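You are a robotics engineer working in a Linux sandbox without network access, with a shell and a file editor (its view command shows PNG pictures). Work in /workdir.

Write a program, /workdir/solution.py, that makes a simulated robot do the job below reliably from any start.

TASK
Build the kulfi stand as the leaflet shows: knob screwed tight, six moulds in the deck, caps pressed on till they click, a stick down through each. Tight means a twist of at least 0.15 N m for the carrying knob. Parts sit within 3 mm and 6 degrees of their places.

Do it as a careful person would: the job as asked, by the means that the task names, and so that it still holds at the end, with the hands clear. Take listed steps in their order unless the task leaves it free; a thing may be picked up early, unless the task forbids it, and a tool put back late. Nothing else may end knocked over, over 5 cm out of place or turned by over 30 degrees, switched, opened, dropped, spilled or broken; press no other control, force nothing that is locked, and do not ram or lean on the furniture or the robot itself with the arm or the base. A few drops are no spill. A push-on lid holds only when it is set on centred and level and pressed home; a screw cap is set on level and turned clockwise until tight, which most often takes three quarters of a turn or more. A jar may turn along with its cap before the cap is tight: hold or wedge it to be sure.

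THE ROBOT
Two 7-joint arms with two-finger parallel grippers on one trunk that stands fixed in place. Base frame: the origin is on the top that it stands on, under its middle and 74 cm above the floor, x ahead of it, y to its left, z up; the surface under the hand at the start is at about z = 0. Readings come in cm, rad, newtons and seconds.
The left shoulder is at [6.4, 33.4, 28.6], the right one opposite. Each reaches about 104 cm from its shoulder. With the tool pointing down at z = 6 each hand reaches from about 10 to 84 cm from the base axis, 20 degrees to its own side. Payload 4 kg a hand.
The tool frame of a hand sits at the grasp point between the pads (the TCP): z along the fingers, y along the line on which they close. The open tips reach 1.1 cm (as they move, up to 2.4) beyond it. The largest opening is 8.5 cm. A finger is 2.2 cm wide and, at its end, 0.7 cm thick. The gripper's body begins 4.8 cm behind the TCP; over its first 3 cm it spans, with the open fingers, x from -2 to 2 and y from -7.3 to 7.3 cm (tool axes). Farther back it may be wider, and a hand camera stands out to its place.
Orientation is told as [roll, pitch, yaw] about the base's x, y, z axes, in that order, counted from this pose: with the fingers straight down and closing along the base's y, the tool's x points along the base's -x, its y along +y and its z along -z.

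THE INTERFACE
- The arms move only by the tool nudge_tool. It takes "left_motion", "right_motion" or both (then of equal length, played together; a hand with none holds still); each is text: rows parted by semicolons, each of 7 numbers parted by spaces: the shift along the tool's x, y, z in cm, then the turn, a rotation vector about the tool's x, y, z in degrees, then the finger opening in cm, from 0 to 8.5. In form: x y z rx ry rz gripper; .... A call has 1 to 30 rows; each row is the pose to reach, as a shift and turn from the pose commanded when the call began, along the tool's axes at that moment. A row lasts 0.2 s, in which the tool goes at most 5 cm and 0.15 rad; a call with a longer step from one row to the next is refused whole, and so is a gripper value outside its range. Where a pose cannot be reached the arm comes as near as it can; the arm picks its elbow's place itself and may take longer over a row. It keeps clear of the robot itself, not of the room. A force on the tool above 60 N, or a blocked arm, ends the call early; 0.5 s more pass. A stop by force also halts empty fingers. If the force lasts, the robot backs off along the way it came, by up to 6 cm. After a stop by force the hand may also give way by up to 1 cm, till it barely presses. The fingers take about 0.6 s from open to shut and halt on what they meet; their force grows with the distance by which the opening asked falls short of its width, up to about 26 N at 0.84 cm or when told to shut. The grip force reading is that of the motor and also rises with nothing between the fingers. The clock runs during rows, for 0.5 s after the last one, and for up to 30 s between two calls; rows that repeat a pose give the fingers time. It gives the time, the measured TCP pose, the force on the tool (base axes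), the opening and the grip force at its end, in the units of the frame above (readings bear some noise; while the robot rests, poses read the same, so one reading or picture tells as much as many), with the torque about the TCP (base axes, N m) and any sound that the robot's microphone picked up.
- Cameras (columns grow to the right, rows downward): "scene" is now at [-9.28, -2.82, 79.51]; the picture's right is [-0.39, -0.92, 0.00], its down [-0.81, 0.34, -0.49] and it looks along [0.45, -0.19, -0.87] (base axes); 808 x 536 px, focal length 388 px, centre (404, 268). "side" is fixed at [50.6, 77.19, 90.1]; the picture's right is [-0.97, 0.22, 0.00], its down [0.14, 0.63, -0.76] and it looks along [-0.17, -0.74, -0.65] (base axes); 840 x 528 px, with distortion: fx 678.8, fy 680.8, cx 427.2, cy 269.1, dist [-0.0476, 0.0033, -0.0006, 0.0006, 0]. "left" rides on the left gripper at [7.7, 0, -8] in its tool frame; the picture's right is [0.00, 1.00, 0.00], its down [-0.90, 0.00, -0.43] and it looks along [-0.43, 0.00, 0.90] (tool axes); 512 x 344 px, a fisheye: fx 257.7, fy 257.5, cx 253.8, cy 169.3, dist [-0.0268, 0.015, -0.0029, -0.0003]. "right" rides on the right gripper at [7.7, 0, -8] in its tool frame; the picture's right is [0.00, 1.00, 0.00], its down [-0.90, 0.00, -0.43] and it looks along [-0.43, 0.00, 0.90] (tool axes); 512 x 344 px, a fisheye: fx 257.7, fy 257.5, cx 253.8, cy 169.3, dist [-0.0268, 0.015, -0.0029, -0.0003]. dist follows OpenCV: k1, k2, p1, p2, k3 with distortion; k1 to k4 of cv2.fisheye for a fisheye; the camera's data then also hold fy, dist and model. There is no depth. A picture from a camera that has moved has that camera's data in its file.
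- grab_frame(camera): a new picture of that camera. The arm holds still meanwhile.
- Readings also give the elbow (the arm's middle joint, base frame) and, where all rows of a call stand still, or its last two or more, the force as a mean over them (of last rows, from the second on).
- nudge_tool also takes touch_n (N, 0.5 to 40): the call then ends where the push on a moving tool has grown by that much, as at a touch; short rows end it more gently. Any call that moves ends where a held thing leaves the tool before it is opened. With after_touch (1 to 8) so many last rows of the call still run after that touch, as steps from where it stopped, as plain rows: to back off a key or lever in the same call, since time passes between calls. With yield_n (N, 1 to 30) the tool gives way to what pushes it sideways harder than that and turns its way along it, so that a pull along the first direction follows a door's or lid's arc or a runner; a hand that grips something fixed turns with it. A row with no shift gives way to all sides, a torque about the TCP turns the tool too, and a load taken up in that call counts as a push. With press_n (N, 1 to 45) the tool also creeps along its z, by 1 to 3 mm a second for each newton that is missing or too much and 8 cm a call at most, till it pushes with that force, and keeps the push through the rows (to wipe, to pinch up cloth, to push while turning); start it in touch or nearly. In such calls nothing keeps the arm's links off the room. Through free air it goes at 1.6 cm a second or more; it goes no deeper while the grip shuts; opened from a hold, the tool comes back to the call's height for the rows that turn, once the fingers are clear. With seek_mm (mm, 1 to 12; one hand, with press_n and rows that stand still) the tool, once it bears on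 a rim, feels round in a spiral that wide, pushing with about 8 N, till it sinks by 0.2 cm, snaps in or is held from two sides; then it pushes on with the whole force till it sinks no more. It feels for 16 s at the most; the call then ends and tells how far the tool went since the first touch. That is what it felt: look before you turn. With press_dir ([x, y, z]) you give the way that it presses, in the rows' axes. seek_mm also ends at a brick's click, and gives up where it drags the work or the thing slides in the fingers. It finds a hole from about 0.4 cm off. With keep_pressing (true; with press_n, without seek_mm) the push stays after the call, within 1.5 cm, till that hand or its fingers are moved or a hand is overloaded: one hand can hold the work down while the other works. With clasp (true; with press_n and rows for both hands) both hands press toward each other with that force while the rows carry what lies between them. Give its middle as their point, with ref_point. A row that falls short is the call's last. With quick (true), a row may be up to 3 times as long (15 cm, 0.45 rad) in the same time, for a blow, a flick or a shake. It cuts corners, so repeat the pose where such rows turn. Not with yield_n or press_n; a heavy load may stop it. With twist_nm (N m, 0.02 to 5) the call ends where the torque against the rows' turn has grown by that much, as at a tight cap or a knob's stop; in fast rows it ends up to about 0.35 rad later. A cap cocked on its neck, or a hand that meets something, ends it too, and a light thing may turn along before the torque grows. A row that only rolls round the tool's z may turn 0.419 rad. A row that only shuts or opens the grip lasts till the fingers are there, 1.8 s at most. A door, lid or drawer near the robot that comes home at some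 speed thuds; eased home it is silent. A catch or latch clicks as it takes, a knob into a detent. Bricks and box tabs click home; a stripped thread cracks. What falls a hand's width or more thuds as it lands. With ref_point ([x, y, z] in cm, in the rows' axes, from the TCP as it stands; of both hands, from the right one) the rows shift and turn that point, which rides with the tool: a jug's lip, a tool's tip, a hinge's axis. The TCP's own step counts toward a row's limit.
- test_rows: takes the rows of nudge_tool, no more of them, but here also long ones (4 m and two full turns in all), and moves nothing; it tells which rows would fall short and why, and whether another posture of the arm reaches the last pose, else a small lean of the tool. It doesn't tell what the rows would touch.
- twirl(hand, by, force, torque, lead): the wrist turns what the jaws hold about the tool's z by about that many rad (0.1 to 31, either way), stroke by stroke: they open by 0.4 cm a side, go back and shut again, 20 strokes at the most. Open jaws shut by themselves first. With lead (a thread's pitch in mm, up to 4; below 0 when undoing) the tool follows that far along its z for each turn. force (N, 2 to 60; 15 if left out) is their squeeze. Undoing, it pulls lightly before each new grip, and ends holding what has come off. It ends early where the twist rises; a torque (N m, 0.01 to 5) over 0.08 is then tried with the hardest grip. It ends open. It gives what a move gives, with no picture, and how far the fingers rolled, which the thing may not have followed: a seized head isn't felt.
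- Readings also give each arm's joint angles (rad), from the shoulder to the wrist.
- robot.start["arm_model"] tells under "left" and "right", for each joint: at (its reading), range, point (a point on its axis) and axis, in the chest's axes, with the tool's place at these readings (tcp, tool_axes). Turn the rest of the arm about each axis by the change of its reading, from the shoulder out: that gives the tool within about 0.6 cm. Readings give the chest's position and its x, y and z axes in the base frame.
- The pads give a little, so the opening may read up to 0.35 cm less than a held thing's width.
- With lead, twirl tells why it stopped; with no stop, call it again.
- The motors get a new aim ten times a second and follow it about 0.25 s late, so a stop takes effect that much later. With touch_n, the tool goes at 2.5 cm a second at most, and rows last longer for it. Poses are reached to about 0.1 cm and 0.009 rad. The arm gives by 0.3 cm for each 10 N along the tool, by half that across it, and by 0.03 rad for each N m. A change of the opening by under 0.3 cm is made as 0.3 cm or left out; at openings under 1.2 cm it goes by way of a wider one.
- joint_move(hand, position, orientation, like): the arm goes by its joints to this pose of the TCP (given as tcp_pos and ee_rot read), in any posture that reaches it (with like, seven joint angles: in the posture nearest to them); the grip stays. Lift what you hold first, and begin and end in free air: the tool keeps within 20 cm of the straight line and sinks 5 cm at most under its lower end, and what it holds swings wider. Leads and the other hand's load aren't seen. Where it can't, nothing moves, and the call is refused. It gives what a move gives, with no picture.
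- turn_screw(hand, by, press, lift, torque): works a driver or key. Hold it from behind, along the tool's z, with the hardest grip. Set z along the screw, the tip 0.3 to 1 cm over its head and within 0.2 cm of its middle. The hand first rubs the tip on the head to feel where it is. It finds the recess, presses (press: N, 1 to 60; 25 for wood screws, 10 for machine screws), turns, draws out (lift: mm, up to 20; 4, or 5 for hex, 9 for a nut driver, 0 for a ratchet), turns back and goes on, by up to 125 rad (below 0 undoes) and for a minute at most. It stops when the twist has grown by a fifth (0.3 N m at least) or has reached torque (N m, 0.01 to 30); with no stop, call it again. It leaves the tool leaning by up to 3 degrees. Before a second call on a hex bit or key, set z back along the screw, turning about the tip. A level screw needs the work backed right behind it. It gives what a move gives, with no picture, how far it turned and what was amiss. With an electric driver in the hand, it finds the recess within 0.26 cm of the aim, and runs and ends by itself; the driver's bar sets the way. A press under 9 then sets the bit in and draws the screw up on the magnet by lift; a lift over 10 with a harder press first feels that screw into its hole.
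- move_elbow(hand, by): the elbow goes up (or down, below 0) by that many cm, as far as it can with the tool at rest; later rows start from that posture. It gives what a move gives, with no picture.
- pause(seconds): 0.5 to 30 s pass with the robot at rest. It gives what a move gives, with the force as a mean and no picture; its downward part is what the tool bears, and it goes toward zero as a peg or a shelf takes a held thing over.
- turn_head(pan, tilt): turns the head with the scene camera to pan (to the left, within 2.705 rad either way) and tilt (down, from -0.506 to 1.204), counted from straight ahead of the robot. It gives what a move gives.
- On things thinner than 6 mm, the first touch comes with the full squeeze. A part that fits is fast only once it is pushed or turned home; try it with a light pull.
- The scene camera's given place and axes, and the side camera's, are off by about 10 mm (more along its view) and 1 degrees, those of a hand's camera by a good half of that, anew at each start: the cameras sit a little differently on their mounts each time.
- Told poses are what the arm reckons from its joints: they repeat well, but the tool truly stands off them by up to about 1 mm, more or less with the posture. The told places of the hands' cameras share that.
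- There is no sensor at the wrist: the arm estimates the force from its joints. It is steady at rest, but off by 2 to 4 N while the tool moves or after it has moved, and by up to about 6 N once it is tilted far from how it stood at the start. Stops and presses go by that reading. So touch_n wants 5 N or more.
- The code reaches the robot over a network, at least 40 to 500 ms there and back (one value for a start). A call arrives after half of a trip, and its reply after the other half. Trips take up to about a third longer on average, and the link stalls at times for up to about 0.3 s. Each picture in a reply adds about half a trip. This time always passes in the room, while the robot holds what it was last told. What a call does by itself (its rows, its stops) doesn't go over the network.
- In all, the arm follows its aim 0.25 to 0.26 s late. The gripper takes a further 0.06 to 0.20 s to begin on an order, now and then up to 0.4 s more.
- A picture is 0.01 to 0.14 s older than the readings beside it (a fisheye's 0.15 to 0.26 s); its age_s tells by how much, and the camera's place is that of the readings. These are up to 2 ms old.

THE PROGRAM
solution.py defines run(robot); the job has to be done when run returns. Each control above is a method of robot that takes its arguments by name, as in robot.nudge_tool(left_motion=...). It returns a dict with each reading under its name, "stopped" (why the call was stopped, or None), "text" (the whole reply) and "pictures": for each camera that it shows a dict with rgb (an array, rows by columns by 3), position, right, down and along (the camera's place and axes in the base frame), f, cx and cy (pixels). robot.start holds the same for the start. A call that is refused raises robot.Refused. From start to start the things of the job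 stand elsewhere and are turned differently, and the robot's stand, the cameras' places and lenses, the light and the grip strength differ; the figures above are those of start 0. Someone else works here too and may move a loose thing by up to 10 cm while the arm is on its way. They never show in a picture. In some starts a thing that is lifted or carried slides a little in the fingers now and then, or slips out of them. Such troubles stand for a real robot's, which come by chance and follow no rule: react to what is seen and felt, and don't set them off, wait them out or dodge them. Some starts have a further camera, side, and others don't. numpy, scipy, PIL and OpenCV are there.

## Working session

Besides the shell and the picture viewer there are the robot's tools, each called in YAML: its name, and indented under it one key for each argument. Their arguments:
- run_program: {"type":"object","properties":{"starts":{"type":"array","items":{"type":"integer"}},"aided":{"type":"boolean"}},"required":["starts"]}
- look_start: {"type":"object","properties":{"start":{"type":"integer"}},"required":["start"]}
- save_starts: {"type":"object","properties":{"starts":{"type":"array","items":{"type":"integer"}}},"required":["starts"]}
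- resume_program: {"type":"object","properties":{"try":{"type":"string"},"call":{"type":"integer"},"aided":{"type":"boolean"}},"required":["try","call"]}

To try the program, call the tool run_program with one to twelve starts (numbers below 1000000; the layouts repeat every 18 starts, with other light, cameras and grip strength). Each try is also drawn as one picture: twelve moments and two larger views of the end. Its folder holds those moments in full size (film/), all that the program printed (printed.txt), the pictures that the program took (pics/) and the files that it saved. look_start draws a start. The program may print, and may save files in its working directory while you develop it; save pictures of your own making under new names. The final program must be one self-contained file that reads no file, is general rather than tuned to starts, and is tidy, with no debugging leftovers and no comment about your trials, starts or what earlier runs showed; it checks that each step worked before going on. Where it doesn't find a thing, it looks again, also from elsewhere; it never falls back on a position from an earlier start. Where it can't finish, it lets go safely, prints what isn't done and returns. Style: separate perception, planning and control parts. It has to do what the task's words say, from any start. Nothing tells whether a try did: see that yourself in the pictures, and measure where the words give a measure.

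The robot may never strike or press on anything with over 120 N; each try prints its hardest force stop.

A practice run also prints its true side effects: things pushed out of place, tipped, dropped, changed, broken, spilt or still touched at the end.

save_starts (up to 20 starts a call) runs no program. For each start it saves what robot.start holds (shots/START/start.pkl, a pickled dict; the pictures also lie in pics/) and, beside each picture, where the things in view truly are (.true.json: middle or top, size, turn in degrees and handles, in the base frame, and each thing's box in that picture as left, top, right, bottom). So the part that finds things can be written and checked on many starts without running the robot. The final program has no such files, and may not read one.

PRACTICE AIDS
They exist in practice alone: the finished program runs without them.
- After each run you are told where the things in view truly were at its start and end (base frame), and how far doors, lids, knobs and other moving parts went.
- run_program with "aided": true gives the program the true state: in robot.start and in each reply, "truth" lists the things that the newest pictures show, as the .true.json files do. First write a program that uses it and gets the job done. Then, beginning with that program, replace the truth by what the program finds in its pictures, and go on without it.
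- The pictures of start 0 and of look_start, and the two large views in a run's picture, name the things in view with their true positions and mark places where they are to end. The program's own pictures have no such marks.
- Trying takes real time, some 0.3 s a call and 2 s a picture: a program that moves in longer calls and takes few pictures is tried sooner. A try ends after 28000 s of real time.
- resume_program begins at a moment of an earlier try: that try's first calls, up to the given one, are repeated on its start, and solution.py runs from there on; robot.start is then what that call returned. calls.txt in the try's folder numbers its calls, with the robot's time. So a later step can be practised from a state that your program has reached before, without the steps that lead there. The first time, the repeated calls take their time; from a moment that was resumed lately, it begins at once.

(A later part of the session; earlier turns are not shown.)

```bash
cd /workdir; cat src/g_job.py
```

```text
# ======================================================================================
# The job
# ======================================================================================

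def search_pattern(step):
    """Offsets at which to try a fit: the middle, then two rings round it."""
    inner, outer = unit(np.array([0, 3, 1, 4, 2, 5]) * np.pi / 3), unit(np.arange(12) * np.pi / 6)
    return np.vstack([np.zeros((1, 2)), step * inner, 2 * step * outer])


class Job:
    ATTEMPTS = 8
    SEARCH_STEP = {DECK: 0.13, KNOB: 0.13, MOULD: 0.4, CAP: 0.12, STICK: 0.35}
    STROKE, PITCH = 4.4, 0.125

    def __init__(self, robot):
        self.arms = {hand: Arm(robot, hand) for hand in HANDS}
        self.arm = self.arms["right"]
        self.acquainted = set()
        self.scene = Scene()
        self.planner = Planner(self.scene)
        self.rescuer = Rescuer(self.planner)
        self.lost = None

    # ---- the steps of the leaflet

    def undone(self):
        """The kinds of parts that are still to be fitted, in the leaflet's order."""
        return [kind for kind in (DECK, KNOB, MOULD, CAP, STICK) if len(self.scene.built(kind)) < kind.count]

    def next_step(self):
        if not self.scene.things:
            return self.begin
        if self.lost:
            return self.search
        steps = {DECK: self.fit_deck, KNOB: self.fit_knob, MOULD: self.fit_mould, CAP: self.fit_cap, STICK: self.fit_stick}
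        return next((steps[kind] for kind in self.undone()), None)

    def begin(self):
        for hand in ("left", "right"):
            self.arms[hand].opening = 8.5
            self.arms[hand].straighten()
        self.scene.groups += self.survey()

    def fit_deck(self):
        base = self.stand()
        if not self.arm.load:
            self.take_over(self.plan(DECK, base.xy).grasp.hand, base.xy)
            self.inspect(base)
        if self.fetch(DECK, base.xy):
            self.insert(base, lambda: base.xy)
            deck = self.let_go(base.xy, None)
            deck.riders.append(base)
            base.built = True
            self.inspect(deck)

    def fit_knob(self):
        deck = self.stand()
        if self.fetch(KNOB, deck.xy):
            self.insert(deck, lambda: deck.xy)
            self.screw()
            self.let_go(deck.xy, deck)
            self.arm.lift_elbow()
            self.inspect(deck)

    def fit_mould(self):
        deck = self.stand()
        if self.fetch(MOULD, deck.free_holes()[0]):
            self.insert(deck, lambda: deck.free_holes()[0])
            self.check(self.let_go(deck.free_holes()[0], deck))

    def fit_cap(self):
        mould = self.easiest_site(MOULD)
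        if self.fetch(CAP, mould.xy):
            self.insert(mould, lambda: mould.xy)
            if not any(self.arm.press(force) for force in (24, 30, 36)):
                raise Trouble("the cap didn't click")
            self.let_go(self.arm.foot[:2], mould)

    def fit_stick(self):
        cap = self.easiest_site(CAP)
        if self.fetch(STICK, cap.xy):
            self.insert(cap, lambda: cap.xy)
            self.check(self.let_go(cap.xy, cap))

    def stand(self):
        return (self.scene.built(DECK) or self.scene.loose(BASE))[0]

    def easiest_site(self, kind):
        """A fitted part that still lacks its next one. The farthest go first, so that the last is easy to get at."""
        return max((t for t in self.scene.built(kind) if not t.riders), key=lambda t: round(t.xy[0]))

    # ---- getting about

    def way_to(self, pose):
        arm = self.arm
        if arm.is_twisted():
            arm.straighten()
        return self.planner.way(arm.hand, arm.aim, pose, arm.balls())

    def travel(self, pose):
        way = self.way_to(pose)
        if way is None:
            raise Trouble(f"there is no free way for the {self.arm.hand} hand")
        self.arm.follow(way)

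    def approach(self, choice):
        """Goes over the pose of a choice. If the arm can't, the planner is told so."""
        way = self.way_to(choice.pose.raised(12.0))
        if way is None or not self.arm.can_follow(way + [choice.pose]):
            self.planner.refuse(choice)
            return False
        self.arm.follow(way)
        self.arm.lift_elbow()
        return True

    def park(self):
        self.travel(station(self.arm.hand, *PARK[self.arm.hand]))

    def change_to(self, hand):
        if hand != self.arm.hand:
            self.park()
            self.arm = self.arms[hand]

    def take_over(self, hand, xy):
        """Makes a hand the one at work. The first time, its camera is calibrated over xy."""
        self.change_to(hand)
        if hand not in self.acquainted:
            self.arm.opening = 8.5
            spots = ((27, 1.0), (19, 2.1), (19, 0.0), (19, -2.1), (27, -1.0))
            self.scene.refine([self.look_from(pose) for pose in self.planner.lookouts(hand, xy, spots)])
            self.acquainted.add(hand)

    # ---- looking

    def look_from(self, pose):
        self.travel(pose)
        return self.arm.look()

    def survey(self):
        """Looks over the whole table; if a part is missing, from further places, and for fallen parts."""
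        views = []
        for tour in SURVEYS:
            for hand, stations in tour:
                self.change_to(hand)
                self.arm.opening = 8.5
                if views == [] and self.scene.things:
                    self.park()
                for place in stations:
                    self.arm.follow(arc(hand, self.arm.aim, station(hand, *place)))
                    views.append(self.arm.look())
            sightings = self.scene.chart(views)
            if not self.scene.missing():
                return sightings
        for kind in self.scene.missing():
            places = [self.stand().xy] if self.scene.built(DECK) else []
            while kind in self.scene.missing():
                fallen = self.scene.track(kind, views)
                if not (fallen and self.seek(kind, fallen.middle[:2]) or places and self.seek(kind, places.pop())):
                    raise Hopeless(f"a {kind.name} can't be found")
        return sightings

    def search(self):
        """Looks for a lost part where it was last, then round the stand, then on the whole table."""
        kind, places = self.lost.kind, [self.lost.middle[:2]]
        if distance(places[0], self.stand().xy) > 6.0:
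            places.append(self.stand().xy)
        found = any(self.seek(kind, xy) for xy in places)
        self.lost = None
        if not found:
            self.survey()

    def seek(self, kind, xy):
        """Looks from all sides for a missing part near xy, however it lies. Tells whether it has been found."""
        for _ in range(3):
            trips = {hand: self.planner.round_trip(hand, xy) for hand in HANDS}
            self.take_over(max(HANDS, key=lambda hand: len(trips[hand]) + 1.5 * (hand == self.arm.hand)), xy)
            self.arm.opening = 8.5
            views = [self.look_from(pose) for pose in trips[self.arm.hand]]
            if self.scene.recognise(kind, views):
                return True
            fallen = self.scene.track(kind, views, xy, 28.0)
            if fallen is None:
                break
            if distance(fallen.middle, xy) < 7.0:
                self.scene.add(fallen)
                return True
            xy = fallen.middle[:2]
        return False

    def measure(self, thing, view):
        """Takes a thing's place from a view. Tells whether it was found."""
        self.scene.refresh(view)
        return self.scene.confirm(thing, view) or self.scene.find_again(thing, view)

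    def inspect(self, thing):
        """Looks at a thing from above, and from other sides if it isn't found."""
        twist = np.clip(to_polar(self.arm.hand, self.arm.aim)[3], -1.0, 1.0)
        for pose in self.planner.lookouts(self.arm.hand, thing.xy, ((19, twist), (27, 0.0), (29, 1.6), (29, -1.6))):
            if self.measure(thing, self.look_from(pose)):
                return
        if thing.built or self.arm.load:
            raise Trouble(f"the {thing.kind.name} can't be seen")
        if thing.kind.grip:
            self.lose(thing, "isn't where it was")
        self.survey()
        raise Trouble(f"the {thing.kind.name} wasn't where it had been")

    def check(self, thing):
        """Makes sure that a part that has just been let go sits in its place."""
        others = self.planner.lookouts(self.arm.hand, thing.xy, ((23, 0.0), (25, 1.6), (25, -1.6)))
        views = chain([self.arm.look()], map(self.look_from, others))
        if not any(self.scene.confirm(thing, view) for view in views):
            self.lose(thing, "isn't in its place")

    def lose(self, thing, how):
        self.scene.remove(thing)
        raise Lost(thing, how)

    # ---- fetching

    def plan(self, kind, site):
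        """A fallen part comes first if it can be gripped, and last if it has to be pushed clear."""
        if not self.scene.loose(kind):
            self.survey()
            raise Trouble(f"a {kind.name} was missing")
        fallen = [thing for thing in self.scene.loose(kind) if thing.astray]
        upright = [thing for thing in self.scene.loose(kind) if not thing.astray]
        plans = chain((self.rescuer.plan(thing, site) for thing in fallen),
                      (self.planner.transfer(things, site, self.arm.hand) for things in [upright] if things),
                      (self.rescuer.push(thing) for thing in fallen + upright if kind in (KNOB, CAP) or thing.astray))
        for plan in filter(None, plans):
            return plan
        raise Hopeless(f"no hand can get at a {kind.name}")

    def fetch(self, kind, site):
        """Picks a part of a kind up. Tells whether it is now in a grip in which it can go to the site."""
        if self.arm.load:
            return True
        plan = self.plan(kind, site)
        if isinstance(plan, Push):
            self.push(plan)
            return False
        self.take_over(plan.grasp.hand, plan.thing.xy if plan.stopover else site)
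        pick = self.pick_fallen if plan.thing.astray else self.pick
        if pick(plan.thing, plan.grasp) and plan.stopover:
            self.set_down(plan.stopover.pose, steady=not plan.thing.astray)
        return bool(self.arm.load)

    def pick(self, thing, grasp):
        """Tells whether an upright thing is in the hand; if it has moved, the grasp has to be planned anew."""
        arm, planned_at = self.arm, thing.xy
        guide = self.scene.loose(BLOCK)[0] if thing.kind is STICK else thing
        arm.opening = grasp.grip.opening
        if not self.approach(grasp):
            return False
        for height in (4.0, 2.5):
            if not self.measure(guide, arm.look()):
                self.inspect(guide)
                return False
            if distance(planned_at, thing.xy) > 0.6:
                return False
            pose = grasp.pose.shifted([*(thing.xy - planned_at), 0.0])
            arm.go(pose.raised(height))
        arm.lower(arm.pose.pos[2] - pose.pos[2])
        if arm.pose.pos[2] > pose.pos[2] + 0.4 or not arm.seize(thing, grasp.grip.width):
            self.let_be(thing, grasp)
        self.scene.remove(thing)
        arm.rise(6.5 if thing.kind is STICK else 3.0)
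        return True

    def pick_fallen(self, thing, grasp):
        """Tells whether a fallen thing is in the hand, clear of whatever it lay under."""
        arm, pose, width = self.arm, grasp.pose, grasp.grip.width
        arm.opening = grasp.grip.opening
        if not self.approach(grasp):
            return False
        arm.go(pose.raised(5.0))
        arm.lower(arm.pose.pos[2] - pose.pos[2] + 0.15)
        if arm.pose.pos[2] > pose.pos[2] + 0.7 or not arm.seize(grasp.grip.part(pose), width, 0.3 + 0.1 * width):
            self.rescuer.failed.append(grasp)
            self.let_be(thing, grasp)
        self.scene.remove(thing)
        if grasp.clear:
            arm.rise(0.3)
            arm.slide(grasp.clear.pos - pose.pos - 0.3 * UP)
        arm.rise(3.0)
        return True

    def let_be(self, thing, grasp):
        self.arm.set_fingers(grasp.grip.opening)
        self.arm.rise(6.0)
        self.lose(thing, "couldn't be gripped")

    def push(self, plan):
        """Feels for the top of a part, or for the table behind it, and shifts it; it will then be looked for."""
        self.take_over(plan.start.hand, plan.thing.xy)
        arm, start = self.arm, plan.start.pose
        arm.set_fingers(0.0)
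        if not self.approach(plan.start):
            return
        self.planner.refuse(plan.start)
        arm.go(start.raised(5.0))
        met = arm.lower(arm.pose.pos[2] - start.pos[2] + (1.4 if plan.drag else 0.4))
        if arm.pose.pos[2] < start.pos[2] + 0.4:
            if not plan.drag:
                arm.rise(0.2)
                arm.slide(plan.shift)
                arm.slide(-0.5 * normed(plan.shift))
            elif met:
                arm.play(arm.aim.line_to(arm.aim.shifted(plan.shift), 0.5), press_n=6.0)
        self.scene.remove(plan.thing)
        self.lost = replace(plan.thing, xy=plan.thing.xy + 0.5 * plan.shift[:2])
        arm.rise(8.0)

    def set_down(self, pose, steady):
        """Puts the held part on the table. Unless it is sure to stand there, it will be looked for."""
        arm = self.arm
        self.travel(pose.raised(3.0))
        arm.lower(arm.pose.pos[2] - pose.pos[2] + 0.3)
        thing = arm.release()
        if steady:
            self.scene.add(Thing(thing.kind, thing.xy, thing.yaw))
        else:
            self.lost = thing
        arm.rise(6.0)

    def put_aside(self):
        """Stands the held part on the table, or lays it there if it is a stick, to be gripped anew."""
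        arm, site = self.arm, self.stand().xy
        arm.rise(4.0)
        thing, grasp = arm.carried(), Choice(0.0, arm.hand, arm.aim, arm.load)
        spots = self.planner.stopovers(thing, grasp, site) if thing.kind is not STICK else ()
        down = next(chain(spots, self.rescuer.layings(thing, grasp, site)), None)
        if down:
            self.set_down(down.pose, steady=False)

    # ---- fitting

    def insert(self, guide, site):
        """Brings the held part to a site, which goes with the guide, and lowers it in till it stands."""
        arm, kind = self.arm, self.arm.load.kind
        self.sight(guide, site)
        deep = kind in (MOULD, STICK)
        inside = HOME[kind] + 2.5 if deep else HOME[kind] + 1.5 if kind is DECK else ENTRY[kind] - 0.25
        step, hover = self.SEARCH_STEP[kind], ENTRY[kind] + (2.5 if deep else 0.7)
        for offset in search_pattern(step)[:deep if arm.slid else None]:
            arm.go(arm.aim.shifted(at_height(site() + offset, hover) - arm.foot))
            arm.centre(site() + offset, step / 2)
            met = arm.lower(arm.foot[2] - HOME[kind] + 0.6)
            if met and HOME[kind] + 1.5 < arm.foot[2] < ENTRY[kind] - 1.0:
                met = arm.lower(arm.foot[2] - HOME[kind] + 0.6, 8.0)
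            if not met:
                arm.rise(hover - arm.foot[2])
                break
            if arm.foot[2] < inside:
                return
            hover = max(arm.foot[2], ENTRY[kind]) + 0.7
            arm.rise(hover - arm.foot[2])
        why = "has slid in the fingers" if arm.slid else "didn't go in"
        self.put_aside()
        raise Trouble(f"the {kind.name} {why}")

    def sight(self, guide, site):
        """Measures the guide, looking past the held part, and ends high over the site."""
        arm, kind = self.arm, self.arm.load.kind
        twist = self.STROKE / 2 if kind is KNOB else 0.0 if kind is DECK else to_polar(arm.hand, arm.aim)[3]
        for _ in range(3):
            planned_at = site()
            choice = self.planner.hold(arm.hand, arm.load, planned_at, HOME[kind], None, twist, kind in (KNOB, DECK))
            if choice is None:
                self.put_aside()
                raise Trouble(f"the {arm.hand} hand can't reach the stand")
            tallest = max(t.foot + t.kind.height for t in self.scene.things if t.built or t.kind is BASE)
            above = choice.pose.raised(tallest + 2.7 - HOME[kind])
            aside = [0.0, 19.0 * -INWARD[arm.hand], -5.0] if kind is DECK else [-5.0, 0.0, 0.0]
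            if abs(above.lean) > 0.3 or not self.measure(guide, self.look_from(above.shifted(above.axes @ aside))):
                self.inspect(guide)
            if distance(planned_at, site()) < 1.0:
                self.travel(above.shifted([*(site() - planned_at), 0.0]))
                if arm.slid:
                    arm.look()
                return
        raise Trouble("the stand doesn't keep its place")

    def screw(self):
        """Turns the knob clockwise, stroke by stroke, till the twist has stopped two strokes running."""
        arm, turned_in, stops = self.arm, 0.0, 0
        while turned_in < 60.0:
            start = arm.aim
            step = 0.2 if turned_in < 30.0 else 0.15
            angle = arm.roll(self.STROKE, self.STROKE * self.PITCH / (2 * np.pi), step, twist_nm=2 * TIGHT)
            turned_in += angle
            stops = stops + 1 if angle < (0.6 if stops else self.STROKE) else int(angle < self.STROKE)
            if stops == 2:
                return
            knob = arm.release()
            arm.roll(-angle, 0.0, 0.2)
            arm.go(start.at(z=arm.pose.pos[2]))
            if not arm.seize(knob, KNOB.width):
                raise Lost(knob, "has come off")
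        raise Trouble("the knob doesn't get tight")

    def let_go(self, xy, onto):
        held = self.arm.release()
        thing = self.scene.add(Thing(held.kind, np.array(xy), held.yaw, HOME[held.kind], built=True), onto)
        self.arm.rise(6.0)
        return thing

    # ---- the whole

    def work(self):
        """Takes step after step, and after a setback tries again from where things then are."""
        setbacks = idle = 0
        while step := self.next_step():
            fitted = sum(thing.built for thing in self.scene.things)
            try:
                step()
            except Trouble as trouble:
                print(f"Setback: {trouble}.")
                self.lost = trouble.thing if isinstance(trouble, Lost) else self.lost
                setbacks += 1
                self.back_off()
            idle += 1
            if sum(thing.built for thing in self.scene.things) > fitted:
                setbacks = idle = 0
            if setbacks > self.ATTEMPTS or idle > 5 * self.ATTEMPTS:
                raise Hopeless("the same step fails again and again")

    def back_off(self):
        try:
            self.arm.rise(float(np.clip(36.0 - self.arm.pose.pos[2], 0.5, 5.0)))
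        except Lost as lost:
            self.lost = lost.thing

    def withdraw(self):
        """Puts down what is still held and takes the hand away from the work."""
        arm = self.arm
        with suppress(Trouble):
            if arm.load:
                self.put_aside()
        with suppress(Trouble):
            if arm.load:
                arm.lower(arm.carried().hull()[:, 2].min() + 0.5)
                arm.release()
        try:
            self.park()
        except Trouble:
            with suppress(Trouble):
                arm.rise(max(32.0 - arm.pose.pos[2], 0.5))

    def run(self):
        try:
            self.work()
            print("The kulfi stand is built.")
        except (Hopeless, Trouble) as reason:
            lacking = (f"{kind.count - len(self.scene.built(kind))} x {kind.name}" for kind in self.undone())
            print(f"Stopped: {reason}. Not fitted: {', '.join(lacking)}.")
        self.withdraw()


def run(robot):
    Job(robot).run()
```

```bash
cd /workdir; cat src/a_head.py src/f_control.py
```

```text
"""Builds the kulfi stand: deck, knob, six moulds, six caps, six sticks.

Lengths are in cm, angles in rad, forces in N; places are in the base frame.
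The file has four parts: perception, planning, control, and the job that joins them.
"""
from contextlib import suppress
from dataclasses import dataclass, field, replace
from functools import cache
from itertools import chain, islice, product

import cv2
import numpy as np
from scipy.ndimage import distance_transform_edt, map_coordinates, maximum_filter
from scipy.optimize import least_squares
from scipy.spatial.transform import Rotation

UP = np.array([0.0, 0.0, 1.0])
HANDS = ("right", "left")


# ======================================================================================
# The parts and the hand
# ======================================================================================

@dataclass(frozen=True)
class Kind:
    """A kind of part. Heights count from its foot."""
    name: str
    count: int
    radius: float          # its outline is a drum of this radius ...
    low: float             # ... from this height ...
    high: float            # ... to this one
    tiers: tuple           # (radius, top) of the drums that it fills
    width: float = 0.0     # across the place where it is gripped
    grip: float = 0.0      # height of the TCP when it is gripped
    opening: float = 0.0   # of the fingers round it
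    taper: float = 0.0     # by which the radius of the first drum shrinks toward the foot

    @property
    def height(self):
        return max(top for _, top in self.tiers)

    @property
    def length(self):
        """Of the first drum."""
        return self.tiers[0][1]

    def radius_at(self, height):
        return self.tiers[0][0] - self.taper * (1 - height / self.length)


BASE = Kind("base", 1, 9.2, 0.0, 0.6, ((9.2, 0.6), (1.1, 8.8)))
DECK = Kind("deck", 1, 9.2, 0.0, 0.3, ((9.2, 0.3), (1.15, 2.2)), 2.27, 2.9, 4.5)
KNOB = Kind("knob", 1, 1.45, 0.3, 2.65, ((1.5, 2.8),), 3.0, 3.1, 4.8)
MOULD = Kind("mould", 6, 2.15, 8.5, 8.5, ((2.2, 8.5),), 4.3, 8.7, 6.0, taper=0.93)
CAP = Kind("cap", 6, 2.47, 0.0, 1.0, ((2.5, 1.0), (0.8, 2.0)), 1.57, 3.55, 3.6)
BLOCK = Kind("block", 1, 8.1, 0.0, 4.0, ((8.1, 4.0),))
STICK = Kind("stick", 6, 0.3, 0.0, 13.5, ((0.3, 13.5),), 0.58, 13.2, 2.4)

HOLE_RADIUS, HOLE_RING = 1.925, 6.58
BLOCK_HALF = np.array([4.0, 7.0])
BLOCK_HOLES = np.array(list(product((-2.0, 2.0), (-4.5, 0.0, 4.5))))
STICK_FOOT, STICK_TOP = 0.6, 14.1

# Height of a part's foot where it first meets the stand, and where it is home.
ENTRY = {DECK: 8.8, KNOB: 8.8, MOULD: 5.7, CAP: 9.0, STICK: 10.3}
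HOME = {DECK: 5.4, KNOB: 7.6, MOULD: 0.6, CAP: 8.3, STICK: 1.0}
TIGHT = 0.15

# The robot's pedestals and mast as upright drums: x, y, radius, top.
MAST = (-0.5, 0.0)
TRUNK = np.array([(6.0, -33.0, 5.0, 40.0), (6.0, 33.0, 5.0, 40.0), (*MAST, 4.5, 80.0)])


class Trouble(Exception):
    """A step has not worked and may be tried again."""


class Hopeless(Exception):
    """The job can't go on."""


def wrap(angle, period=2 * np.pi):
    return (angle + period / 2) % period - period / 2


def unit(angle):
    return np.stack([np.cos(angle), np.sin(angle)], axis=-1)


def normed(vectors):
    return vectors / (np.linalg.norm(vectors, axis=-1, keepdims=True) + 1e-12)


def turned(points, angle):
    """Points of the plane, turned about the origin."""
    c, s = np.cos(angle), np.sin(angle)
    return np.asarray(points, float) @ np.array([[c, s], [-s, c]])


def at_height(xy, z):
    xy = np.asarray(xy, float)
    return np.concatenate([xy, np.broadcast_to(z, xy.shape[:-1])[..., None]], axis=-1)


def distance(a, b):
    return float(np.linalg.norm(np.asarray(a)[:2] - np.asarray(b)[:2]))


def hole_offsets(yaw):
    return HOLE_RING * unit(yaw + np.arange(6) * np.pi / 3)


def tip_reach(opening):
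    """How far the fingertips stand beyond the TCP."""
    return 2.4 - 5.7 * (1 - np.cos(np.arcsin((opening / 2 - 0.62) / 5.7)))


def finger_boxes(opening):
    """Boxes (low corner, high corner, tool frame) round the pads and links of both fingers."""
    inner, tip = opening / 2, tip_reach(opening)
    one = [((-1.1, inner, tip - 2.0), (1.1, inner + 0.8, tip)),
           ((-1.1, inner, tip - 3.8), (1.1, inner + 1.5, tip - 2.0)),
           ((-2.0, inner, tip - 6.0), (2.0, inner + 3.1, tip - 3.8)),
           ((-2.0, 0.0, -9.0), (2.0, 6.2 + opening / 7.7, tip - 6.0))]
    other = [((a[0], -b[1], a[2]), (b[0], -a[1], b[2])) for a, b in one]
    return one + other


def box_points(box, spacing):
    axes = [np.linspace(a, b, int(np.ceil((b - a) / spacing)) + 1) for a, b in zip(*box)]
    return np.array(list(product(*axes)))


@dataclass
class Pose:
    """Place of the TCP and the tool's axes as columns."""
    pos: np.ndarray
    axes: np.ndarray

    @staticmethod
    def pointing(pos, heading, lean=0.0):
        """Fingers down with the camera's side toward heading, then leant toward that side."""
        turn = Rotation.from_euler("ZXY", [heading, np.pi, lean])
        return Pose(np.array(pos, float), turn.as_matrix())

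    @property
    def heading(self):
        return float(np.arctan2(self.axes[0, 1], -self.axes[1, 1]))

    @property
    def lean(self):
        return float(np.arctan2(self.axes[2, 0], -self.axes[2, 2]))

    def shifted(self, by):
        return Pose(self.pos + by, self.axes)

    def levelled(self):
        return Pose.pointing(self.pos, self.heading)

    def raised(self, by):
        return self.shifted(by * UP)

    def turn_to(self, other):
        """The rotation vector, about the own axes, that leads to another pose."""
        return Rotation.from_matrix(self.axes.T @ other.axes).as_rotvec()

    def toward(self, other, share):
        turn = Rotation.from_rotvec(share * self.turn_to(other)).as_matrix()
        return Pose(self.pos + share * (other.pos - self.pos), self.axes @ turn)

    def line_to(self, other, step=4.0):
        """Evenly spaced poses up to another one, each within a row's reach of the last."""
        steps = max(np.linalg.norm(other.pos - self.pos) / step, np.linalg.norm(self.turn_to(other)) / 0.13)
        count = max(int(np.ceil(steps)), 1)
        return [self.toward(other, k / count) for k in range(1, count + 1)]

    def at(self, xy=None, z=None):
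        xy = self.pos[:2] if xy is None else xy
        return Pose(at_height(xy, self.pos[2] if z is None else z), self.axes)

    def place(self, points):
        return self.pos + np.asarray(points) @ self.axes.T

    def local(self, points):
        return (np.asarray(points) - self.pos) @ self.axes



# ======================================================================================
# Control
# ======================================================================================

POINTING_DOWN = np.diag([-1.0, 1.0, -1.0])


class Lost(Trouble):
    """A part is no longer where it should be; thing tells where it was last."""

    def __init__(self, thing, how):
        super().__init__(f"the {thing.kind.name} {how}")
        self.thing = thing


class Arm:
    """One arm: its last readings, the pose that it was last told, and its grip on what it holds."""

    def __init__(self, robot, hand):
        self.robot, self.hand, self.eye = robot, hand, Eye()
        self.load, self.slid = None, False
        self.note(robot.start)
        self.aim, self.opening = self.pose, min(self.width, 8.5)

    def order(self, tool, **arguments):
        try:
            return getattr(self.robot, tool)(**arguments)
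        except self.robot.Refused as refusal:
            raise Trouble(f"{tool} was refused: {refusal}") from refusal

    def note(self, reply):
        self.reply = reply
        turn = Rotation.from_euler("xyz", self.reading("ee_rot")).as_matrix()
        self.pose = Pose(self.reading("tcp_pos"), turn @ POINTING_DOWN)
        self.width = float(self.reading("width"))

    def reading(self, name):
        return np.array(self.reply[f"{self.hand}_{name}"], float)

    @property
    def foot(self):
        """Where the foot of the held part is."""
        return self.pose.place(self.load.foot)

    def carried(self):
        """The held part where it is now."""
        return self.load.part(self.pose)

    def balls(self):
        return self.load.balls() if self.load else hand_balls(self.opening)

    def rows(self, poses):
        rows = [(*self.aim.local(pose.pos), *np.degrees(self.aim.turn_to(pose)), self.opening) for pose in poses]
        return {f"{self.hand}_motion": "; ".join(" ".join(f"{v:.4f}" for v in row) for row in rows)}

    def can_follow(self, poses):
        sparse = poses[::-(len(poses) // 24 + 1)][::-1]
        return "fall short" not in self.order("test_rows", **self.rows(sparse))["text"]

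    def play(self, poses, **options):
        """One call of rows. Tells whether it was stopped."""
        self.note(self.order("nudge_tool", **self.rows(poses), **options))
        stopped = bool(self.reply["stopped"])
        close = np.linalg.norm(self.pose.pos - poses[-1].pos) < 0.2 \
            and np.linalg.norm(self.pose.turn_to(poses[-1])) < 0.02
        self.aim = poses[-1].toward(self.pose, 0.5) if close and not stopped else self.pose
        if self.load and self.width < 0.6 * self.load.width - 0.1:
            thing, self.load = self.carried(), None
            raise Lost(thing, "has slipped out of the fingers")
        return stopped

    def follow(self, poses):
        """Goes through free air and comes to rest. Under a leaning hand the elbow drifts, so it is lifted on the way."""
        poses = poses + poses[-1:]
        length = 8 if max(abs(pose.lean) for pose in poses) > 0.4 else 20
        for chunk in np.array_split(np.arange(len(poses)), -(-len(poses) // length)):
            stopped = self.play([poses[i] for i in chunk])
            if stopped or np.linalg.norm(self.pose.pos - poses[chunk[-1]].pos) > 1.0:
                raise Trouble(f"the {self.hand} hand didn't get where it was sent")
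            self.lift_elbow(8.0)

    def go(self, pose, step=3.0):
        self.follow(self.aim.line_to(pose, step))

    def rise(self, by):
        self.play(self.aim.line_to(self.aim.raised(by), 2.0))

    def straighten(self):
        """Rises, then goes by the joints to a high pose in the posture that the planner reckons with."""
        self.rise(max(36.0 - self.pose.pos[2], 0.5))
        for pose in (station(self.hand, *place) for place in (PARK[self.hand], *HUBS[::-1])):
            orientation = Rotation.from_matrix(pose.axes @ POINTING_DOWN).as_euler("xyz")
            with suppress(Trouble):
                self.note(self.order("joint_move", hand=self.hand, position=pose.pos.tolist(), orientation=orientation.tolist(),
                                     like=joint_angles(self.hand, pose).tolist()))
                self.aim = self.pose
                return
        raise Trouble(f"the {self.hand} arm can't get into its working posture")

    def is_twisted(self):
        """Whether the arm has got into another posture than the planner reckons with."""
        return abs(self.reading("joint angles") - joint_angles(self.hand, self.pose)).max() > 2.0

    def lift_elbow(self, tolerance=1.5):
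        """Brings the elbow back over the line from shoulder to wrist if it has swung aside."""
        sag = SHOULDERS[self.hand][2] + UPPER_ARM * np.cos(joint_angles(self.hand, self.pose)[1]) - self.reading("elbow")[2]
        if sag > tolerance:
            self.note(self.order("move_elbow", hand=self.hand, by=float(sag)))
            self.aim = self.pose

    def centre(self, xy, tolerance):
        """Shifts sideways till the held part is over xy."""
        for _ in range(3):
            error = xy - self.foot[:2]
            if np.linalg.norm(error) < tolerance:
                break
            self.play(self.aim.line_to(self.aim.shifted([*error, 0.0])))

    def slide(self, shift, force=9.0):
        """Shifts gently. Tells whether it has met something."""
        return self.play(self.aim.line_to(self.aim.shifted(shift), max(0.3, np.linalg.norm(shift) / 28)), touch_n=force)

    def lower(self, by, force=6.0):
        return self.slide(-by * UP, force)

    def press(self, force):
        """Pushes down and eases off again. Tells whether a snap was heard."""
        at_rest = self.reading("force")[2]
        self.play([self.aim] * 8, press_n=force)
        heard = any(word in self.reply["text"].partition("heard")[2] for word in ("snap", "click"))
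        for _ in range(3):
            push = self.reading("force")[2] - at_rest
            if push > 1.0:
                self.play([self.aim.raised(min(0.03 * push + 0.05, 1.0))] * 2)
        return heard

    def roll(self, angle, sink, step, **options):
        """Turns about the tool's axis, going down by sink meanwhile. Tells how far it has turned."""
        start = self.aim
        count = int(np.ceil(abs(angle) / step))
        poses = [Pose(start.place([0, 0, sink * share]), start.axes @ Rotation.from_rotvec([0, 0, angle * share]).as_matrix())
                 for share in np.arange(1, count + 1) / count]
        if not self.play(poses, **options):
            return angle
        return angle / 2 + wrap(start.turn_to(self.pose)[2] - angle / 2)

    def set_fingers(self, opening):
        self.opening = opening
        self.play([self.aim] * 2)

    def seize(self, thing, width, slack=0.3):
        """Shuts the fingers on a thing. Tells whether they hold something of about that width."""
        self.set_fingers(0.0)
        if abs(self.width - width) > slack:
            return False
        self.load, self.slid = Grip.on(thing, self.pose, width).shut(), False
        return True

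    def release(self):
        """Opens the fingers. Returns the part as it is left."""
        thing, opening, self.load = self.carried(), self.load.opening, None
        self.set_fingers(opening)
        return thing

    def look(self):
        """Takes a picture. A held part is measured in it and then left out of it."""
        picture = self.order("grab_frame", camera=self.hand)["pictures"][self.hand]
        view = View(picture, self.eye, self.pose, self.width)
        if self.load:
            held = self.carried()
            if held.kind is not STICK:
                fit = held.seen_in(view)
                self.slid = not fit or distance(fit.xy, held.xy) > 0.22
                if not self.slid:
                    held.take([fit])
                    self.load = Grip.on(held, self.pose, self.load.width)
            view.hide(held.hull())
        return view
```

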